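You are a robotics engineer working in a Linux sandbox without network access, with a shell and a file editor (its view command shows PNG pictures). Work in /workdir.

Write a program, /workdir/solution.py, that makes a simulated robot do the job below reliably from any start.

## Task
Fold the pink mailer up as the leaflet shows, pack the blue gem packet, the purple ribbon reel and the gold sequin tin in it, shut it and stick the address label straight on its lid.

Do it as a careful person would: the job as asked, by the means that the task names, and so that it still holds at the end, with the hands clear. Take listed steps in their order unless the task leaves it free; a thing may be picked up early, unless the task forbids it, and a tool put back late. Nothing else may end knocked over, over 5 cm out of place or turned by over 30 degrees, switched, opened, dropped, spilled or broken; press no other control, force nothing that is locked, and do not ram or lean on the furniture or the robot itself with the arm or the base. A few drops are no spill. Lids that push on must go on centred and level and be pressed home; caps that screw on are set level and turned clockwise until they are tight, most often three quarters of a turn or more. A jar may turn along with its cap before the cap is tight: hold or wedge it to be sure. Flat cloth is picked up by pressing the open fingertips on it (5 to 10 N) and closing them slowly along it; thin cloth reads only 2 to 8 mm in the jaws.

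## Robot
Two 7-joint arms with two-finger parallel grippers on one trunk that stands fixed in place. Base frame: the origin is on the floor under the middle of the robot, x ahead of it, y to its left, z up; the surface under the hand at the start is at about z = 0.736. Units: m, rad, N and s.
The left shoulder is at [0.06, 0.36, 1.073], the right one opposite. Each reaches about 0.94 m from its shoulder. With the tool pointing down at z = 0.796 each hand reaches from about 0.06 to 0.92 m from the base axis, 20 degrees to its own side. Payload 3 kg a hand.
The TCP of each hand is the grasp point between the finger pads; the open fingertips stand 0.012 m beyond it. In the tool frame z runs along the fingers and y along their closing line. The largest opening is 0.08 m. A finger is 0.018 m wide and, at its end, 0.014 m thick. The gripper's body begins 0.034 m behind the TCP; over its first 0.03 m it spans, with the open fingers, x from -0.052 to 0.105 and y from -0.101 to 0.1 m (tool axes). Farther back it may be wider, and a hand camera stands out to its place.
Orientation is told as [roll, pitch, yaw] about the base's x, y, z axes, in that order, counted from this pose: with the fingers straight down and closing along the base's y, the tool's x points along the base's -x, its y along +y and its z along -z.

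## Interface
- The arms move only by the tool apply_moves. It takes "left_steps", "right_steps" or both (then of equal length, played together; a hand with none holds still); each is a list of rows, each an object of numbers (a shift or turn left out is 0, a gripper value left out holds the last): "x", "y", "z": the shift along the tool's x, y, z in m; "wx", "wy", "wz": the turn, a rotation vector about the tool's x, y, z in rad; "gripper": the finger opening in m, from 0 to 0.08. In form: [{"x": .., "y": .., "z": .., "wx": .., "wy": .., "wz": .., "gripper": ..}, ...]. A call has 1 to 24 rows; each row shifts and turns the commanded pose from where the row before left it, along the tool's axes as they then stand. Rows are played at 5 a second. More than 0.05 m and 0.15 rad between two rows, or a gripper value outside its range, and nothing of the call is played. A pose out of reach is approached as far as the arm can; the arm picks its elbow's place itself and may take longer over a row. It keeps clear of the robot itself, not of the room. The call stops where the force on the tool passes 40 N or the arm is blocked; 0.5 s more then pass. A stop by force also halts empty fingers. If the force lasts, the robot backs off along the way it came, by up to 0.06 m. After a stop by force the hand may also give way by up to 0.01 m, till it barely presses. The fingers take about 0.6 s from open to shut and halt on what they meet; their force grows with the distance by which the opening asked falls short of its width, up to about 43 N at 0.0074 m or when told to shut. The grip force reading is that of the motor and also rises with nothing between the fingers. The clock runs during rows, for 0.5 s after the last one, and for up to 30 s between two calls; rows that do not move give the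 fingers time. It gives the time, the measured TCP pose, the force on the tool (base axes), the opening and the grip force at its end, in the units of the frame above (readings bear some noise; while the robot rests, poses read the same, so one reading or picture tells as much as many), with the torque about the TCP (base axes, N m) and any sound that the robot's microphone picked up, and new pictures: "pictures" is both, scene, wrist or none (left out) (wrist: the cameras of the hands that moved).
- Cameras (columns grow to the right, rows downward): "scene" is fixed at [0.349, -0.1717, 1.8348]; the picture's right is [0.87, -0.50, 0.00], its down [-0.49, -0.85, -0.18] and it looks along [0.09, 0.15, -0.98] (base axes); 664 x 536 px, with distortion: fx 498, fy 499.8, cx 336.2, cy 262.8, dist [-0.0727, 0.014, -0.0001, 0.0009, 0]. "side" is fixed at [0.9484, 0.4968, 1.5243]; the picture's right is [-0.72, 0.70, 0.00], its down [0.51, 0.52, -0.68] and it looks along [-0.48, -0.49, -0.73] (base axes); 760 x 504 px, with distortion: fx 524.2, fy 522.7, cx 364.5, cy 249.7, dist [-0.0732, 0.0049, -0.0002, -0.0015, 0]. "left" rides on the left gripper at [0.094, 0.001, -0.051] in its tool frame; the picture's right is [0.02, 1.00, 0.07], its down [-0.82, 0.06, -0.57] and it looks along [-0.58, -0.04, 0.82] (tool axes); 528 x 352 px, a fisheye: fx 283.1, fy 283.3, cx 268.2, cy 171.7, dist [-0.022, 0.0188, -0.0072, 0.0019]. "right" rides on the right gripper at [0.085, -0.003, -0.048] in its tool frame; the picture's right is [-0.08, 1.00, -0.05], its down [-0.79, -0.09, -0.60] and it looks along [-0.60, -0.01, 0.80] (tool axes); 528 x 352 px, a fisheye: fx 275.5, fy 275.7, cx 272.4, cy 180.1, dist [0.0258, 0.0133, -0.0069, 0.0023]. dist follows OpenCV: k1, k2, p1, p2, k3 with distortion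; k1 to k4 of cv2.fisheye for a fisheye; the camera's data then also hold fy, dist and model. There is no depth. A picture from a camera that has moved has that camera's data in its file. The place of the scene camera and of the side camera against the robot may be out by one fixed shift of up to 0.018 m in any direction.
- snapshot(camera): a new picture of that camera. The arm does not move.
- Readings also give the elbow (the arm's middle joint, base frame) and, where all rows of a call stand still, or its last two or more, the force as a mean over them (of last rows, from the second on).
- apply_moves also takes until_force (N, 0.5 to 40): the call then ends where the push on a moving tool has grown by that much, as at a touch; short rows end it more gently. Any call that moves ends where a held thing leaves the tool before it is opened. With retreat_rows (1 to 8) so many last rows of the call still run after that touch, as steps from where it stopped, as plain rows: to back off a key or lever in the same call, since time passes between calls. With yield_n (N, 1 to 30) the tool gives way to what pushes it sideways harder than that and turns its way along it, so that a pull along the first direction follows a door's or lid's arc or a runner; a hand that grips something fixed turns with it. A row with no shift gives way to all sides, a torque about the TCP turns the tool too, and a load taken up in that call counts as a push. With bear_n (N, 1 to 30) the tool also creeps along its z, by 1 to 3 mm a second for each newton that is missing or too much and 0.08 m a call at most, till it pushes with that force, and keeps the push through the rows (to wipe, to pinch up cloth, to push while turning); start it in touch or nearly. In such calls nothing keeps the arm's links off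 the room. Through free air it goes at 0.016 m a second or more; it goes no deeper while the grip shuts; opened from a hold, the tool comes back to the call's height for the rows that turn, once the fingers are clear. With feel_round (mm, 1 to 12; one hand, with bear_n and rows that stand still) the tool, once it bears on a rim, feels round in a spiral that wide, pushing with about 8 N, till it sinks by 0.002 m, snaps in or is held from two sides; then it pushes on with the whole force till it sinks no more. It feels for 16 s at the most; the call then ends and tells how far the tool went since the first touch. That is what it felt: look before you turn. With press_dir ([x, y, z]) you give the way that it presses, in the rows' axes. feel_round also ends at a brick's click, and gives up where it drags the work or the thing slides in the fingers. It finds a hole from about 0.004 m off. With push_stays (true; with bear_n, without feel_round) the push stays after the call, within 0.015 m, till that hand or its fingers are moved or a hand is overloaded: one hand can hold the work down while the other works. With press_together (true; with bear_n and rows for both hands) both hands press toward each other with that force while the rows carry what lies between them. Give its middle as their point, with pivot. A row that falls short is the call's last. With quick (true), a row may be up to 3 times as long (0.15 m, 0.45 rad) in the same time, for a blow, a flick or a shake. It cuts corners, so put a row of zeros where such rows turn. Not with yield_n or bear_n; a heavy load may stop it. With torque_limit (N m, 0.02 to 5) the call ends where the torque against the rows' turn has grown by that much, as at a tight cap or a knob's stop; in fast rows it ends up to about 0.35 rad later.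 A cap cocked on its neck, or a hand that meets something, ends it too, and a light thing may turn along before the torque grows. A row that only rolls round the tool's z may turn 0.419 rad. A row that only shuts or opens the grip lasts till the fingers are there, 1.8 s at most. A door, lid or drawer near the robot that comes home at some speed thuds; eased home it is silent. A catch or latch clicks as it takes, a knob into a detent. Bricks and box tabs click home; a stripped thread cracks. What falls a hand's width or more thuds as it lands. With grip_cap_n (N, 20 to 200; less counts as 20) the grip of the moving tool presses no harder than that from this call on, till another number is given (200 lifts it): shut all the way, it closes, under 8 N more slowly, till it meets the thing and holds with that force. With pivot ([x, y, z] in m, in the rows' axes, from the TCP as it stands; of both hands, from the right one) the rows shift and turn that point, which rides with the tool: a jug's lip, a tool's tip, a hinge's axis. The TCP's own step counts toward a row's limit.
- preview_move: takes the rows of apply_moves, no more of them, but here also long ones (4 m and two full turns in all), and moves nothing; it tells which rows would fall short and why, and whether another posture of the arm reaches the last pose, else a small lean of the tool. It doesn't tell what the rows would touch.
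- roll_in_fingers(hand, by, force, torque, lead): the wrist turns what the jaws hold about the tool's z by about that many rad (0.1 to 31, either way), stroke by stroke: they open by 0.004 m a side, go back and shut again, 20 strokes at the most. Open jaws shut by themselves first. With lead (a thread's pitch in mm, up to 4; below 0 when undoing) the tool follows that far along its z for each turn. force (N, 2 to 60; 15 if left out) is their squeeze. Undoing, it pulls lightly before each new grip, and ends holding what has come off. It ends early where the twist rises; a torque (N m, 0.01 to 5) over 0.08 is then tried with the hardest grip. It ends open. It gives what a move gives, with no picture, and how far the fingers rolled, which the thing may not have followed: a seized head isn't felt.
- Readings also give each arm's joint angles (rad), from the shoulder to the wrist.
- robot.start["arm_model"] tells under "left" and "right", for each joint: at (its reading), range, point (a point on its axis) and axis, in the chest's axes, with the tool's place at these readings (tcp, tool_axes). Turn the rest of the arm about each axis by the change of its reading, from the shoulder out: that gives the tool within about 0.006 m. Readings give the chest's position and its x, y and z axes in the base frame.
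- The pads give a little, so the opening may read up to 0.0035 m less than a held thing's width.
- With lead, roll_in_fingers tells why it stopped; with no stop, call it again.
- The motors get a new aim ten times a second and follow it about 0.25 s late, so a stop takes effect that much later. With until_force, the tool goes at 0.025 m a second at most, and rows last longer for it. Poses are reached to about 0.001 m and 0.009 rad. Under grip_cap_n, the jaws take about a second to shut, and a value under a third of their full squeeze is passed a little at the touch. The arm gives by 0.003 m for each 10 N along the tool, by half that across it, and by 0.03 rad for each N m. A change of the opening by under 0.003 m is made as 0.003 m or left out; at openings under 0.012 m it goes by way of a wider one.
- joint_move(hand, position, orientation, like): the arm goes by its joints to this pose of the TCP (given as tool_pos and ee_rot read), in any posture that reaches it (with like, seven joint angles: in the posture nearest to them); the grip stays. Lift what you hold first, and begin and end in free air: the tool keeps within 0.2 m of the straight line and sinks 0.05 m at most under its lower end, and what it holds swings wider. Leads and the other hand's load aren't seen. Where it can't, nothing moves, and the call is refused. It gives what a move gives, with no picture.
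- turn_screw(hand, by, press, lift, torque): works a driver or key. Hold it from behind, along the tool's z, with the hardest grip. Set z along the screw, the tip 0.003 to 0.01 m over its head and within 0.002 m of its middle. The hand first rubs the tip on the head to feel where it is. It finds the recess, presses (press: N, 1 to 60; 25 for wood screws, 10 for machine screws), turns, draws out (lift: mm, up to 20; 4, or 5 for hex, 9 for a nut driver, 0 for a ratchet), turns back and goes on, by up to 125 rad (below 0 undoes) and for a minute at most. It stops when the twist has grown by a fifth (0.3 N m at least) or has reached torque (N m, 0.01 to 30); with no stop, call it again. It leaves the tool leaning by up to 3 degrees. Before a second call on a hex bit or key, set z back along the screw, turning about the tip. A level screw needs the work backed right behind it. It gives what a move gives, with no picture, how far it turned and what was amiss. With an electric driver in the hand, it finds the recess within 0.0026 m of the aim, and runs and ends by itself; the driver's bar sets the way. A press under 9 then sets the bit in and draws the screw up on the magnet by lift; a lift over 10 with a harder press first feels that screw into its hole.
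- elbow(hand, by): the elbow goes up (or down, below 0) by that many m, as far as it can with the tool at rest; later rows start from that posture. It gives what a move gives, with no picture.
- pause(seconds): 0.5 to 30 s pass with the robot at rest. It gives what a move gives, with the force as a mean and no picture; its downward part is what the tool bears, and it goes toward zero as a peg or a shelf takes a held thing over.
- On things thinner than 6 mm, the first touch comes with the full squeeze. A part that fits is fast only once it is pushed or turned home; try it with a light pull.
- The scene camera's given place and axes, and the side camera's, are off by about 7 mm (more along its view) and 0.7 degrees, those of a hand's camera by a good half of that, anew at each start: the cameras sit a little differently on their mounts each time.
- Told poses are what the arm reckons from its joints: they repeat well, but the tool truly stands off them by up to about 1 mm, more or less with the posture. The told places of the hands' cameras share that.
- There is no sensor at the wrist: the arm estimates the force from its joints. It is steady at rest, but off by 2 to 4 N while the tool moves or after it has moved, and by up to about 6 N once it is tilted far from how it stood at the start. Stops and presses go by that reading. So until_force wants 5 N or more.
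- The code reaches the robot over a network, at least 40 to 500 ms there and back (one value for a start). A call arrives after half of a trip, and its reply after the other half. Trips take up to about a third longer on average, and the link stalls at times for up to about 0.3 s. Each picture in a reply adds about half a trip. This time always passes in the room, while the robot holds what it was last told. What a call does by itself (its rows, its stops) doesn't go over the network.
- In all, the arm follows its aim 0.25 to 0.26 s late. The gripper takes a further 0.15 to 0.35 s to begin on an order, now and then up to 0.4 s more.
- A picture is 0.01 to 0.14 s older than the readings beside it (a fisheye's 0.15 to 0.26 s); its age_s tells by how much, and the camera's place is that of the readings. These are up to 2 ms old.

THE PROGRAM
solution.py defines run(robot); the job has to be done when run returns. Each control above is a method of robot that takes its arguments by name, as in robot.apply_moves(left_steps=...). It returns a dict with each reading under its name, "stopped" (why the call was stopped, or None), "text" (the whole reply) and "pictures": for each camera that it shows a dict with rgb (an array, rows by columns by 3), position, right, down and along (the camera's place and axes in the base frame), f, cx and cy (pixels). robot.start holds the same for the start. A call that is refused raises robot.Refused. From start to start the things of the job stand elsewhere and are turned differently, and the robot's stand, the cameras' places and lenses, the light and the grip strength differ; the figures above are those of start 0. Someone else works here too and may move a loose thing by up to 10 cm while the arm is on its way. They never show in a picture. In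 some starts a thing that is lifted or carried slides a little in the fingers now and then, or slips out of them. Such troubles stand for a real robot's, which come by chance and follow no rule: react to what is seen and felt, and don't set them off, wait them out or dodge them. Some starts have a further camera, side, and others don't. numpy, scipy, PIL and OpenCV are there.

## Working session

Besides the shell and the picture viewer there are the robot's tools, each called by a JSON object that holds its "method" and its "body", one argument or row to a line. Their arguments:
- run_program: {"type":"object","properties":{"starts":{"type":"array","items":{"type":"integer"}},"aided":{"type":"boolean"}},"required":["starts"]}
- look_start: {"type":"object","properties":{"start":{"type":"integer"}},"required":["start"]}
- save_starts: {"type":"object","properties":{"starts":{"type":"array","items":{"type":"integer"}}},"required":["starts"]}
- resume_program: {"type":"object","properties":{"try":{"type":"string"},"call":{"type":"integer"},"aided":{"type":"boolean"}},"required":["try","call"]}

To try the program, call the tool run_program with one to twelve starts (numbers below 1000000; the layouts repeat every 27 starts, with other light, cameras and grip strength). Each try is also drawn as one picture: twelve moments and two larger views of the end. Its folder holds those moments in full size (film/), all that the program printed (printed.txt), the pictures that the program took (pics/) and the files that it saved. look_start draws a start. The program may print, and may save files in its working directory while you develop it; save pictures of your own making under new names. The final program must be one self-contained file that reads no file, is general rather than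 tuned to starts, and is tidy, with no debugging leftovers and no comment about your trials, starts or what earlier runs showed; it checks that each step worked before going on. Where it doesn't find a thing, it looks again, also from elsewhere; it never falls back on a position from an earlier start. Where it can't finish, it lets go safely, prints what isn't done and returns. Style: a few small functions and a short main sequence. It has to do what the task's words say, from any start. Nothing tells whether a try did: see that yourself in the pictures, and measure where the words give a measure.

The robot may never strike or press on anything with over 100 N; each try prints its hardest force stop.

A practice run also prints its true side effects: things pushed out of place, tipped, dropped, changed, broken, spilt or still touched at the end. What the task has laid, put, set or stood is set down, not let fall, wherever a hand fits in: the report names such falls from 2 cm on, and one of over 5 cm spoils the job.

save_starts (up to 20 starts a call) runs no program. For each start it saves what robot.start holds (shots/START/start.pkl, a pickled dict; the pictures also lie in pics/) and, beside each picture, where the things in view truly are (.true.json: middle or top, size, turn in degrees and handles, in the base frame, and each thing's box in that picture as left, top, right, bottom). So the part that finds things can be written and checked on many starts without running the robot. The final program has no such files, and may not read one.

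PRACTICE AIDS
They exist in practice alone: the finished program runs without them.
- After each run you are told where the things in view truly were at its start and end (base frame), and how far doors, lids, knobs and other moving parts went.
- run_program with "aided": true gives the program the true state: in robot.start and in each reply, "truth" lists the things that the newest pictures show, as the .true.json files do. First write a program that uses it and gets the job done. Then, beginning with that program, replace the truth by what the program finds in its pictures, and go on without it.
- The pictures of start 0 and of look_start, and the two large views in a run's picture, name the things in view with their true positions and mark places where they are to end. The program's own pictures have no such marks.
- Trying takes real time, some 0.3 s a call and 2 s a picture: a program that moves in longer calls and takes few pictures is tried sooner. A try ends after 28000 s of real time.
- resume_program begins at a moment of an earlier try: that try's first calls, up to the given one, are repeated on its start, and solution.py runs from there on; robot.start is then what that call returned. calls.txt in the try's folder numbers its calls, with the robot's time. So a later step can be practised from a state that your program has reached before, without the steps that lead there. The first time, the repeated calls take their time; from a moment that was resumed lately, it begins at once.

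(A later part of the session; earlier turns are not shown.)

{"method": "resume_program", "body": {
  "try": "057_start15",
  "call": 307,
  "aided": true
}}

```text
start 15: the program ran to its end; ended at 853 s after 3 calls; force stops 1, the hardest at 44 N; side effects: kit box flap is still touched; kit box left roll is still touched; picture: runs/058_start15/film.png
truly, at the start (base frame, m): pink mailer middle [0.526, -0.018, 0.74], turned -92.0 degrees; blue gem packet middle [0.582, 0.26, 0.748], turned -102.0 degrees; pink mailer inside top [0.53, -0.018, 0.742], turned -92.0 degrees; purple ribbon reel middle [0.324, 0.202, 0.747], turned 98.0 degrees; gold sequin tin middle [0.605, -0.264, 0.746], turned -97.0 degrees; address label middle [0.654, -0.375, 0.814], turned -94.0 degrees; label feeder middle [0.702, -0.379, 0.776], turned -94.0 degrees; pink mailer left inner wall middle [0.532, 0.168, 0.74], turned to -0.0 degrees (shut 90.0, open 0.0); pink mailer left wall top middle [0.531, 0.135, 0.74], turned to -0.0 degrees (shut 90.0, open 0.0); pink mailer left outer wall middle [0.53, 0.101, 0.74], turned to -0.0 degrees (shut 90.0, open 0.0); pink mailer right inner wall middle [0.521, -0.204, 0.74], turned to -0.0 degrees (shut 90.0, open 0.0); pink mailer left back ear middle [0.61, 0.087, 0.74], turned to 0.0 degrees (shut 90.0, open 0.0); pink mailer left front ear middle [0.449, 0.092, 0.74], turned to -0.0 degrees (shut 90.0, open 0.0); pink mailer right wall top middle [0.522, -0.171, 0.74], turned to -0.0 degrees (shut 90.0, open 0.0); pink mailer right back ear middle [0.604, -0.128, 0.74], turned to 0.0 degrees (shut 90.0, open 0.0); pink mailer right outer wall middle [0.523, -0.137, 0.74], turned to -0.0 degrees (shut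 90.0, open 0.0)
truly, at the end (base frame, m): pink mailer middle [0.548, -0.014, 0.74], turned -96.0 degrees; blue gem packet middle [0.582, 0.267, 0.748], turned -101.0 degrees; pink mailer inside top [0.552, -0.014, 0.742], turned -96.0 degrees; purple ribbon reel middle [0.324, 0.202, 0.747], turned 98.0 degrees; gold sequin tin middle [0.605, -0.264, 0.746], turned -97.0 degrees; address label middle [0.654, -0.375, 0.814], turned -94.0 degrees; pink mailer tuck flap middle [0.557, -0.015, 0.898], turned to 83.4 degrees (shut 90.0, open 0.0); pink mailer left front ear middle [0.528, 0.074, 0.769], turned to 89.4 degrees (shut 90.0, open 0.0); pink mailer lid middle [0.592, -0.018, 0.851], turned to 10.0 degrees (shut 90.0, open 0.0); pink mailer left wall top middle [0.557, 0.071, 0.801], turned to 91.3 degrees (shut 90.0, open 0.0); pink mailer left outer wall middle [0.557, 0.074, 0.771], turned to 89.6 degrees (shut 90.0, open 0.0); pink mailer right lid wing middle [0.562, -0.092, 0.847], turned to 90.7 degrees (shut 90.0, open 0.0); pink mailer left lid wing middle [0.578, 0.06, 0.847], turned to 91.0 degrees (shut 90.0, open 0.0); pink mailer front wall middle [0.496, -0.008, 0.771], turned to 90.1 degrees (shut 90.0, open 0.0); pink mailer right wall top middle [0.539, -0.098, 0.801], turned to 92.8 degrees (shut 90.0, open 0.0); pink mailer back wall middle [0.599, -0.019, 0.771], turned to 89.3 degrees (shut 90.0, open 0.0)
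truly, parts that move: pink mailer left inner wall turns from 90 (shut) to 0 (open) degrees: -0 at the start, -0 to 88 on the way, 88 at the end; pink mailer left wall top turns from 90 (shut) to 0 (open) degrees: -0 at the start, -0 to 93 on the way, 91.3 at the end; pink mailer left outer wall turns from 90 (shut) to 0 (open) degrees: -0 at the start, -0 to 90.4 on the way, 89.6 at the end; pink mailer right inner wall turns from 90 (shut) to 0 (open) degrees: -0 at the start, -0 to 86.5 on the way, 86.5 at the end; pink mailer left back ear turns from 90 (shut) to 0 (open) degrees: 0 at the start, 0 to 90 on the way, 89.8 at the end; pink mailer left front ear turns from 90 (shut) to 0 (open) degrees: -0 at the start, -0 to 90 on the way, 89.4 at the end; pink mailer right wall top turns from 90 (shut) to 0 (open) degrees: -0 at the start, -0 to 93 on the way, 92.8 at the end; pink mailer right back ear turns from 90 (shut) to 0 (open) degrees: 0 at the start, 0 to 0 on the way, 0 at the end
# shut
-2/85/91
  ! t=852 stopped in row 16 (right hand): the force on the tool passed its limit at 44 N (the readings are from after th
```

```bash
cd /workdir; ls; ls dev; cat dev/lib.py dev/prim.py
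```

```text
__pycache__
dev
pics
runs
shots
solution.py
start0
v
a.py
arm.py
box.py
dbg.py
defl.py
e1.py
e10.py
e11.py
e12.py
e13.py
e14.py
e15.py
e16.py
e17.py
e18.py
e19.py
e2.py
e3.py
e4.py
e5.py
e6.py
e7.py
e8.py
e9.py
fold.py
geo.py
lg.py
lib.py
lid.py
mk
mock.py
mont.py
prim.py
s2.py
sheet.py
srch.py
tools.py
import numpy as np
import cv2
from scipy.spatial.transform import Rotation as Rot

DOWN = np.diag([-1.0, 1.0, -1.0])
HANDS = ("left", "right")
X, Y, Z = np.eye(3)


def unit(v):
    v = np.asarray(v, float)
    return v / np.linalg.norm(v)


def turn(axis, deg):
    return Rot.from_rotvec(unit(axis) * np.radians(deg)).as_matrix()


def axes(z, x):
    """Tool axes with the fingers along z and the camera side towards x."""
    z = unit(z)
    x = unit(np.asarray(x, float) - z * np.dot(x, z))
    return np.column_stack([x, np.cross(z, x), z])


def project(cam, pts):
    d = np.asarray(pts, float) - cam["position"]
    w = np.maximum(d @ cam["along"], 1e-6)
    x, y = d @ cam["right"] / w, d @ cam["down"] / w
    k = cam["dist"]
    r2 = x * x + y * y
    if cam["model"] == "fisheye":
        r = np.sqrt(r2) + 1e-12
        t = np.arctan(r)
        s = t * (1 + k[0] * t**2 + k[1] * t**4 + k[2] * t**6 + k[3] * t**8) / r
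        u, v = x * s, y * s
    else:
        r2 = np.minimum(r2, 2.0)
        s = 1 + k[0] * r2 + k[1] * r2**2 + k[4] * r2**3
        u = x * s + 2 * k[2] * x * y + k[3] * (r2 + 2 * x * x)
        v = y * s + k[2] * (r2 + 2 * y * y) + 2 * k[3] * x * y
    return np.stack([cam["f"] * u + cam["cx"], cam["fy"] * v + cam["cy"]], -1)


def rays(cam, px):
    px = np.asarray(px, float).reshape(-1, 1, 2)
    K = np.array([[cam["f"], 0, cam["cx"]], [0, cam["fy"], cam["cy"]], [0, 0, 1]])
    undo = cv2.fisheye.undistortPoints if cam["model"] == "fisheye" else cv2.undistortPoints
    n = undo(px, K, np.asarray(cam["dist"], float)).reshape(-1, 2)
    return n[:, :1] * cam["right"] + n[:, 1:] * cam["down"] + cam["along"]


def on_plane(cam, px, z):
    d = rays(cam, px)
    return cam["position"] + d * ((z - cam["position"][2]) / d[:, 2:])


class Arms:
    """Both hands, moved by absolute poses: (position, tool axes, opening), where None keeps the last value."""

    def __init__(self, robot):
        self.robot = robot
        self.last = robot.start
        if "left_tool_pos" not in self.last:
            self.last = robot.pause(seconds=0.5)
        self.aim = {h: self.pose(h) for h in HANDS}

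    def pose(self, hand):
        r = self.last
        return np.array(r[hand + "_tool_pos"]), Rot.from_euler("xyz", r[hand + "_ee_rot"]).as_matrix() @ DOWN

    def force(self, hand):
        return np.array(self.last[hand + "_ft_force"])

    def width(self, hand):
        return self.last[hand + "_gripper_width"]

    def look(self, camera):
        self.seen = self.robot.snapshot(camera=camera)
        return self.seen["pictures"][camera]

    def trim(self, hand, share):
        """Draw the reckoned aim towards the measured pose."""
        (p, R), (q, S) = self.aim[hand], self.pose(hand)
        share = 1.0 if np.linalg.norm(q - p) > 0.002 else share
        self.aim[hand] = p + share * (q - p), R @ Rot.from_rotvec(share * Rot.from_matrix(R.T @ S).as_rotvec()).as_matrix()

    def go(self, step=0.045, spin=0.14, **kw):
        """Each hand follows its list of poses; the lists of two hands run side by side."""
        ways = {h: kw.pop(h) for h in HANDS if h in kw}
        ways = {h: [w] if isinstance(w, tuple) else list(w) for h, w in ways.items()}
        at = dict(self.aim)
        track = {h: [] for h in ways}
        for i in range(max(map(len, ways.values()))):
            to, n = {}, 1
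            for h, w in ways.items():
                p, R, g = (tuple(w[i]) + (None, None))[:3] if i < len(w) else (None, None, None)
                p = at[h][0] if p is None else np.asarray(p, float)
                R = at[h][1] if R is None else R
                rv = Rot.from_matrix(at[h][1].T @ R).as_rotvec()
                to[h] = p, R, g, rv
                n = max(n, int(np.ceil(max(np.linalg.norm(p - at[h][0]) / step, np.linalg.norm(rv) / spin) - 1e-6)))
            for h, (p, R, g, rv) in to.items():
                for t in np.arange(1, n + 1) / n:
                    track[h].append((at[h][0] + t * (p - at[h][0]), at[h][1] @ Rot.from_rotvec(t * rv).as_matrix(), g))
                at[h] = p, R
        for i in range(0, len(next(iter(track.values()))), 24):
            if self.play({h: t[i:i + 24] for h, t in track.items()}, **kw):
                break
        return self.last["stopped"]

    def play(self, tracks, pushing=False, **kw):
        steps = {}
        for hand, track in tracks.items():
            rows = steps[hand + "_steps"] = []
            for p, R, g in track:
                p0, R0 = self.aim[hand]
                move = (*(R0.T @ (p - p0)), *Rot.from_matrix(R0.T @ R).as_rotvec())
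                rows.append(dict(zip(("x", "y", "z", "wx", "wy", "wz"), map(float, move))))
                if g is not None:
                    rows[-1]["gripper"] = float(g)
                self.aim[hand] = p, R
        self.last = self.robot.apply_moves(**steps, **kw)
        for hand in HANDS:
            if self.last["stopped"] or hand in tracks and "bear_n" in kw:
                self.trim(hand, 1.0)
            elif hand in tracks and not pushing:
                self.trim(hand, 0.4)
        return self.last["stopped"]

    def touch(self, hand, depth=0.02, force=5):
        """Straight down to the first touch; gives the height of the TCP there."""
        if self.go(step=0.0015, until_force=force, **{hand: (self.aim[hand][0] - depth * Z,)}):
            return self.aim[hand][0][2]


class Frame:
    """A frame on the table, in mm; it may be mirrored."""

    def __init__(self, origin, M):
        self.O, self.M = np.array(origin, float), M

    def P(self, x, y, z):
        return self.O + self.M @ np.array([x, y, z]) / 1000

    def sub(self, x, y, yaw=0):
        return Frame(self.P(x, y, 0), self.M @ turn(Z, yaw))

    def side(self, hand):
        """The frame whose x points to that hand's side."""
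        return Frame(self.O, self.M @ np.diag([1 if hand == "right" else -1, 1, 1]))

    def of(self, pose, pt=(0, 0, 12)):
        """Where the point pt of a tool in that pose is."""
        return self.M.T @ ((pose[0] - self.O) * 1000 + pose[1] @ np.multiply(pt, (1, np.linalg.det(self.M), 1)))

    def at(self, x, y, z, R, pt=(0, 0, 12), g=None):
        """The pose that puts the point pt of a tool with the axes R at x, y, z."""
        R = self.M @ R
        return self.P(x, y, z) - R @ np.array(pt) / 1000, axes(R[:, 2], R[:, 0]), None if g is None else g / 1000


OUT, FRONT = axes(-Z, X), axes(-Z, -Y)
TIP, HEEL, TOE, TCP = (0, 0, 12), (-9, 0, 12), (9, 0, 12), (0, 0, 0)
OTHER = dict(zip(HANDS, HANDS[::-1]))


def polar(r, deg):
    return r * np.cos(np.radians(deg)), r * np.sin(np.radians(deg))


def move(a, hand, way, step=45, **kw):
    return a.go(step=step / 1000, **{hand: way}, **kw)


def rise(a, hand, by=60, g=None):
    move(a, hand, (a.aim[hand][0] + by / 1000 * Z, None, None if g is None else g / 1000))


def jaws(a, hand, g, force=200):
    for _ in range(3):
        if not move(a, hand, [(None, None, g / 1000)] * 8, pushing=True, grip_cap_n=force):
            break
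    return a.width(hand) * 1000


def wait(a, seconds):
    a.last = a.robot.pause(seconds=seconds)
```

```bash
cd /workdir; cat dev/fold.py dev/lid.py dev/dbg.py; cat dev/e12.py dev/e17.py dev/e18.py dev/e19.py; cat dev/mk
```

```text
def back(R, g=0):
    """The tip of the finger back that faces -x."""
    return 0, -(14 + g / 2) * np.sign(R[0, 1]), 12


def aside(a, f, *hands, g=0):
    a.go(**{h: f.side(h).at(230, 0, 170, FRONT, g=g) for h in hands})


def hold(a, hand, f, R, pt, g=0, z=3, force=22, slant=0):
    """Press on the card at the origin of f and keep pressing."""
    move(a, hand, [f.at(0, 0, z + h, R, pt, g) for h in (110, 50, 27, 15, 9, 7, 6)])
    a.touch(hand)
    move(a, hand, [(None,)] * 5, bear_n=force, push_stays=True, press_dir=(a.aim[hand][1].T @ f.M @ turn(Y, slant) @ -Z).tolist())


def pry(a, hand, f, L, R=FRONT, g=0, slide=0, show=lambda: ""):
    """Lift a flat flap of length L, whose crease is the y axis of f, with the back of a finger on its edge."""
    def at(x, z, y=0):
        return f.at(x, y, z, turn(Y, -2) @ R, back(R, g), g)

    def arc(t):
        x, z = polar(L - np.interp(t, (0, 10, 45), (3, 4.5, 5)), t)
        return at(x - extra, floor + z)
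    move(a, hand, [at(L + 10, 110, slide), at(L + 10, 50, slide)])
    move(a, hand, [at(L - 6, z) for z in (30, 18, 12, 10, 9)])
    a.touch(hand)
    floor, extra = f.of(a.pose(hand), back(R, g))[2] - 3.1, 0
    move(a, hand, at(L - 6, floor + 7)); out = [round(floor, 1)]
    for lift in (30, 45):
        move(a, hand, [at(L + 6, floor + 7), at(L + 6, floor), at(L + 3, floor)], 3)
        move(a, hand, arc(0), 1.5, pushing=True)
        while f.of(a.pose(hand))[0] - f.of(a.aim[hand])[0] < 1.2 and extra < 4:
            extra += 1
            move(a, hand, arc(0), pushing=True)
        move(a, hand, [arc(t) for t in range(0, lift + 1, 5)], 2.5, pushing=True); out += ['| e%d' % extra, show(), np.round(f.M.T @ a.force(hand))[0]]
    move(a, hand, [at(L + 12, floor + 15), at(L + 12, floor + 15, slide)], 8)
    print(*out, 'rest', show())


def fold(a, hand, f, L, top, R=FRONT, g=0, seconds=15, show=lambda: ""):
    """Push a lifted flap over and hold it there, so that it springs back to about three fifths of that angle."""
    def at(x, z, lean=-2):
        return f.at(x, 0, z, turn(Y, lean) @ R, back(R, g), g)

    def arc(t):
        x, z = np.add(polar(L - np.interp(t, (45, 90), (5, 12)), t), polar(1.5, t - 90))
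        return at(x, z + 1.5, np.interp(t, (40, 80), (-2, 15 - g / 8)))
    move(a, hand, [at(L + 12, z) for z in (15, 8, 4, 2, 2)])
    move(a, hand, [arc(t) for t in range(2, 40, 3)], 3)
    move(a, hand, [arc(t) for t in (*np.linspace(40, top, 22), top)], pushing=True); out = [show(), np.round(f.M.T @ a.force(hand))]
    wait(a, seconds)
    move(a, hand, [arc(t) for t in np.linspace(top, 70, 8)] + [at(L, 60), at(L, 130)])
    print(*out, '>', show())


def front_wall(a, f):
    hold(a, "left", f.sub(-42, 37, 98), turn(Y, 42) @ DOWN, HEEL, 70)
    pry(a, "right", f.sub(-35, -51.5, -90), 60.5, axes(-Z, Y), 56, 90, show=angs(a, 'F'))
    fold(a, "right", f.sub(55, -48.5, -90), 60.5, 162, axes(-Z, Y), 56, show=angs(a, 'F'))
    rise(a, "left", 110)
    aside(a, f, *HANDS)


def front_ear(a, hand, s):
    def at(t, z=26):
        x, y = np.add(polar(36, t), polar(1.5 + abs(polar(9, t)[0]), t - 90))
        return s.at(85 + x, y - 51.5, z, turn(Y, 15) @ FRONT, back(FRONT), 0)
    show = angs(a, hand[0] + 'fe', 'F')
    move(a, hand, [at(-65, z) for z in (110, 60, 40, 30, 26)]); a.look(hand)
    move(a, hand, [at(t) for t in np.linspace(-65, 60, 18)]); print(show(), end=' ')
    move(a, hand, [at(t) for t in np.linspace(60, 158, 14)] + [at(158)]); print(show(), end=' ')
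    wait(a, 15)
    move(a, hand, [at(t) for t in np.linspace(158, 65, 8)] + [at(65, 130)]); print('>', show())


def ears(a, hand, f):
    s = f.side(hand)
    hold(a, OTHER[hand], s.sub(-65, 180), turn(Y, -15) @ FRONT, back(FRONT))
    pry(a, hand, s.sub(85, 76), 47, show=angs(a, hand[0] + 'be'))
    fold(a, hand, s.sub(84, 76), 47, 151, show=angs(a, hand[0] + 'be'))
    front_ear(a, hand, s)
    rise(a, OTHER[hand], 130)
    aside(a, f, *HANDS)


def back_wall(a, f):
    def at(t, g=None, out=0):
        y, z = np.add(polar(42, t), polar(38, t + 90))
        return f.at(85, 51.5 + y - t / 7, 1.5 + z, turn(X, min(t - 32, 24)) @ FRONT, (0, 0, out), g)
    show = angs(a, 'B', 'lid', 'F', 'rbe')
    s = f.side("left")
    hold(a, "left", s.sub(125, 0), turn(Y, 40) @ DOWN, HEEL, 66, force=24)
    pry(a, "right", f.sub(153, 22), 63, show=angs(a, 'Rt', 'Ri')); rise(a, "right", 90)
    move(a, "right", [f.at(85, 90, 100, FRONT, g=40)] + [at(0, 40, out) for out in (40, 15, 4, 0)])
    jaws(a, "right", 0, 20); print('w', a.width('right'), a.last['right_gripper_force'])
    move(a, "right", [at(t) for t in np.linspace(0, 56, 15)], pushing=True); print(show(), a.force('right'))
    move(a, "right", [at(t) for t in np.linspace(56, 90, 22)], pushing=True); a.look('right'); print(show(), a.force('right'))
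    move(a, "left", [s.at(160, 0, 60, turn(Y, 40) @ DOWN), s.at(230, -20, 130, FRONT, g=80)]); print(tr(a.last))
    s = true_frame(a, f.O[2]).side("left")
    hold(a, "left", s.sub(85, 22), turn(Y, 13) @ turn(X, 27) @ FRONT, (0, -47 * np.sign(FRONT[0, 1]), 12), 80, 57, 18); print(show(), a.force('left'))
    jaws(a, "right", 30)
    move(a, "right", [at(90, 30, 60)])
    aside(a, f, "right")


def side_wall(a, hand, s, y=26):
    H = hand[0].upper(); show = angs(a, H + 'o', H + 't', H + 'i')
    a.look(hand)
    move(a, hand, s.at(245, y, 50, FRONT, g=0))
    fold(a, hand, s.sub(153, y), 63, 140, seconds=1, show=show)

    def lift(t, g=None, out=0):
        x, z = polar(np.interp(t, (0, 30), (68, 65)), t)
        return s.at(88.2 + x, -18, 1.5 + z, turn(Y, -t / 7) @ FRONT, (0, 0, 42 + out), g)
    move(a, hand, [lift(0, 70, out) for out in (70, 30, 10, 0)])
    jaws(a, hand, 0, 20); print('w', a.width(hand), show()); assert a.width(hand) > .0015
    move(a, hand, [lift(t) for t in np.linspace(0, 85, 24)], pushing=True); print(show(), a.force(hand))
    wait(a, 8)
    move(a, hand, [lift(t) for t in np.linspace(85, 55, 6)], pushing=True)
    jaws(a, hand, 60); print('rest', show())
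    move(a, hand, lift(50, 60, 60))


def roll_in(a, hand, s):
    H = hand[0].upper(); show = angs(a, H + 'o', H + 't', H + 'i', 'F', 'B')

    def at(x, z, g=52, lean=15):
        return s.at(x, -12, z, turn(Y, lean) @ FRONT, (0, g / 2 * np.sign(FRONT[0, 1]), 12), g)
    move(a, hand, [at(230, 130), at(230, 72)], 30)
    move(a, hand, [at(128, 72), at(118, 55)], 5); print(show(), a.force(hand))
    move(a, hand, at(90, 53), 3); print(show(), a.force(hand))
    move(a, hand, at(90, 24), 2, pushing=True); print(show(), a.force(hand))
    for g, lean in ((42, 8), (32, 0), (24, 0), (17, 0), (10, 0)):
        move(a, hand, at(90, 26, g, lean)[:2], 3, pushing=True)
        jaws(a, hand, g)
    jaws(a, hand, 0, 20); print(a.width(hand), show(), a.force(hand))


def lock(a, hand, s):
    H = hand[0].upper(); show = angs(a, H + 'o', H + 't', H + 'i', 'F', 'B')
    def say(t): print(t, np.round(s.of(a.pose(hand)), 1), show(), np.round(s.M.T @ a.force(hand)), a.width(hand), a.last[hand + '_gripper_force'])
    for k in range(3):
        jaws(a, hand, 0, 20); jaws(a, hand, 9.8); say('9.8')
        move(a, hand, (a.aim[hand][0] + (21.5 - s.of(a.pose(hand))[2]) / 1000 * Z,), 1)
        for j in range(2):
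            p = a.aim[hand][0]
            move(a, hand, [(p + d / 1000 * s.M @ X,) for d in (0, 0, 0, 1, 2, 3, 4, 5, 3, 1, -1, -2, 0, 2, 2)], bear_n=22 + 4 * j); say('bear')
            if a.last.get("heard"): break
        if a.last.get("heard"): break
    else: raise SystemExit
    jaws(a, hand, 40); rise(a, hand, 70); print(show())


def anchor(a, hand, f):
    hold(a, hand, f.side(hand).sub(76, -22), turn(Y, 5) @ FRONT, back(FRONT, 80), 80, 64, 24)


def brace(a, hand, f):
    """Hold the box down by the front end of a side wall, clear of the lid's sweep."""
    hold(a, hand, f.side(hand).sub(84, -30), turn(Y, 24) @ OUT, (-9, -47, 12), 80, 66.5, 22, 12)


def wing(a, hand, s):
    def at(t, z=122, over=0):
        x, y = np.add(polar(40, t), polar(1.5 + abs(polar(9, t)[0]), t - 90))
        return s.at(77 + x, 53 - y + over, z, turn(X, np.interp(t, (45, 120), (0, 18))) @ turn(Y, 28) @ FRONT, back(FRONT, 80), 80)
    show = angs(a, hand[0] + 'w', 'lid')
    move(a, hand, [s.at(170, 40, 200, turn(Y, 28) @ FRONT, back(FRONT, 80), 80), at(-12, 170), at(-12, 135), at(-12)])
    move(a, hand, [at(t) for t in np.linspace(-12, 70, 14)]); print(show(), end=' ')
    move(a, hand, [at(t) for t in np.linspace(70, 150, 14)] + [at(150)]); print(show(), end=' ')
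    for over in (6, 12):
        move(a, hand, at(150, over=over), 3); print(show(), end=' ')
    wait(a, 15); a.look(hand)
    move(a, hand, [at(t) for t in np.linspace(150, 65, 10)] + [at(65, 200)]); print('>', show())


def corner(lid, tuck, r, off=0):
    """y and z of the point r along the tuck flap and off its outer face."""
    z, y = np.sum([polar(99.5, lid), polar(r, lid + tuck), polar(off, lid + tuck + 90)], 0)
    return 52 - y, 62.7 + z


def crease_tuck(a, hand, s):
    def at(t, g=None, r=24):
        return s.at(35, *corner(-25 * t, 85 * t, r), turn(X, 60 * t) @ OUT, TIP, g)
    show = angs(a, 'lid', 'tuck')
    move(a, hand, [s.at(150, 0, 260, OUT, g=50), at(0, 50, 90), at(0, 50, 40), at(0, 50)]); a.look(hand)
    print(jaws(a, hand, 0, 30))
    move(a, hand, [at(t) for t in np.linspace(0, 1, 20)], pushing=True); print(show(), a.force(hand))
    wait(a, 15)
    move(a, hand, s.at(35, *corner(0, 50, 24), turn(X, 50) @ OUT), 5, pushing=True); print(show(), a.force(hand))
    jaws(a, hand, 56); print(show())
    move(a, hand, s.at(35, *corner(0, 50, 90), turn(X, 50) @ OUT), 20)


def shut(a, hand, s):
    show = angs(a, 'lid', 'tuck', 'rw')

    def at(lid, tuck):
        y, z = corner(lid, tuck, 0)
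        slope = np.tan(np.radians(180 - lid - tuck))
        deep = (43 - 1.5 / np.cos(np.radians(lid))) / (np.tan(np.radians(lid)) + slope)
        return s.at(20, y - deep * slope + 21, z - deep, OUT, TIP, 44)
    move(a, hand, [s.at(20, 10, 260, OUT, g=44), s.at(20, 48, 225, OUT), s.at(20, 48, 205, OUT)])
    move(a, hand, [s.at(20, 46, 188, OUT), s.at(20, 32, 170, OUT)], 3, pushing=True); print(show())
    for way in ([(12, 85), (20, 100)], [(28, 108), (35, 112)], [(44, 115), (52, 116)], [(56, 116), (60, 115), (64, 111)], [(70, 107), (76, 102)], [(82, 97), (86, 94), (89, 91)]):
        move(a, hand, [at(*w) for w in way], 3, pushing=True); print(way[-1], show(), np.round(a.force(hand)))
    for k in range(6):
        move(a, hand, (a.aim[hand][0] - 0.002 * Z,), 1, pushing=True); print(show(), np.round(a.force(hand)))
        if a.force(hand)[2] > 15: break
    rise(a, hand, 60); print(show()); wait(a, 15); print(show()); a.look('side'); a.look(hand)

STRICT = True
SHORT = {"front wall": "F", "back wall": "B", "left front ear": "lfe", "right front ear": "rfe", "left back ear": "lbe", "right back ear": "rbe",
         "left outer wall": "Lo", "left wall top": "Lt", "left inner wall": "Li", "right outer wall": "Ro", "right wall top": "Rt", "right inner wall": "Ri",
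         "lid": "lid", "left lid wing": "lw", "right lid wing": "rw", "tuck flap": "tuck"}


def tr(r):
    T = {t["name"]: t for t in r.get("truth") or []}
    s = " ".join("%s=%.0f" % (v, T["pink mailer " + k]["now"]) for k, v in SHORT.items() if "pink mailer " + k in T and abs(T["pink mailer " + k]["now"]) > 0.4)
    m = T.get("pink mailer")
    return s + (" M%s %s t%s" % (m["centre"], m["yaw"], m["tilt"]) if m else "")


def mm(v):
    return np.round(np.asarray(v) * 1000, 1).tolist()


def note(r):
    keys = ("time:", "stops so far", "left_", "right_", "chest", "left joints", "right joints")
    return " | ".join(l for l in r["text"].split("\n") if not l.startswith(keys) and "as much as was asked" not in l)


_play = Arms.play


def _logged(self, tracks, **kw):
    s = _play(self, tracks, **kw)
    n = note(self.last)
    if n:
        print("  ! t=%.0f" % self.last["time"], n[:110])
        if "passed its limit" in n and STRICT: raise SystemExit
    return s


Arms.play = _logged


def ang(r, short):
    for t in r.get("truth") or []:
        if SHORT.get(t["name"][12:]) == short:
            return t["now"]


class Spy:
    """Logs every call of the robot."""
    def __init__(self, robot):
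        self._r, self.start, self.Refused = robot, robot.start, robot.Refused
        open("log.txt", "w").close()
        self._dump("start", {}, robot.start)
    def _dump(self, name, kw, r):
        import json
        with open("log.txt", "a") as f:
            f.write(json.dumps((name, kw, {k: v for k, v in r.items() if k != "pictures"}), default=lambda o: np.asarray(o).tolist()) + "\n")
    def __getattr__(self, name):
        def call(**kw):
            r = getattr(self._r, name)(**kw)
            self._dump(name, kw, r)
            return r
        return call


_init = Arms.__init__
Arms.__init__ = lambda self, robot: _init(self, robot if type(robot).__name__ == "Mock" else Spy(robot))


def true_frame(a, z=None):
    m = [t for t in a.last['truth'] if t['name'] == 'pink mailer'][0]
    return Frame(m['centre'][:2] + [z or m['centre'][2] - 0.0007], turn(Z, m['yaw']))


def angs(a, *names):
    return lambda: "/".join("?" if ang(a.last, n) is None else "%.0f" % ang(a.last, n) for n in names)

def run(robot):
    a = Arms(robot); f = true_frame(a); now = lambda: true_frame(a, f.O[2])
    aside(a, f, *HANDS); a.look('right')
    print('# F'); front_wall(a, f); print(tr(a.last))
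    for h in HANDS[::-1]:
        a.look('scene')
        print('# ears', h); ears(a, h, now()); print(tr(a.last))
    print('# B'); back_wall(a, now()); print(tr(a.last))
    print('# side'); side_wall(a, 'right', now()); print(tr(a.last))
    print('# roll'); roll_in(a, 'right', now()); print(tr(a.last))

def run(robot):
    a = Arms(robot); f = true_frame(a, .7393); now = lambda: true_frame(a, f.O[2])
    rise(a, 'right', 60); aside(a, f, 'right')
    lock(a, 'left', now().side('left')); print(tr(a.last))
    assert ang(a.last, 'Lt') > 70
    print('# anchor2'); anchor(a, 'left', now()); a.look('left'); wait(a, .5); print(tr(a.last)); a.look('side')

def run(robot):
    a = Arms(robot); f = true_frame(a, .7393); now = lambda: true_frame(a, f.O[2])
    jaws(a, 'left', 30); rise(a, 'left', 80); aside(a, f, *HANDS)
    print('# brace R'); brace(a, 'right', now()); a.look('left'); print(tr(a.last))
    print('# wing L'); wing(a, 'left', now().side('left')); print(tr(a.last))
    rise(a, 'right', 60); aside(a, f, *HANDS)
    print('# brace L'); brace(a, 'left', now()); a.look('right'); print(tr(a.last))
    print('# wing R'); wing(a, 'right', now()); print(tr(a.last))
    print('# tuck'); crease_tuck(a, 'right', now()); print(tr(a.last))
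    print('# shut'); shut(a, 'right', now()); print(tr(a.last))

def run(robot):
    a = Arms(robot); f = true_frame(a, .7393); now = lambda: true_frame(a, f.O[2])
    print('# shut'); shut(a, 'right', now()); print(tr(a.last))
#!/bin/bash
cd /workdir/dev; cat lib.py "$@" > ../solution.py; python3 -m py_compile ../solution.py
```

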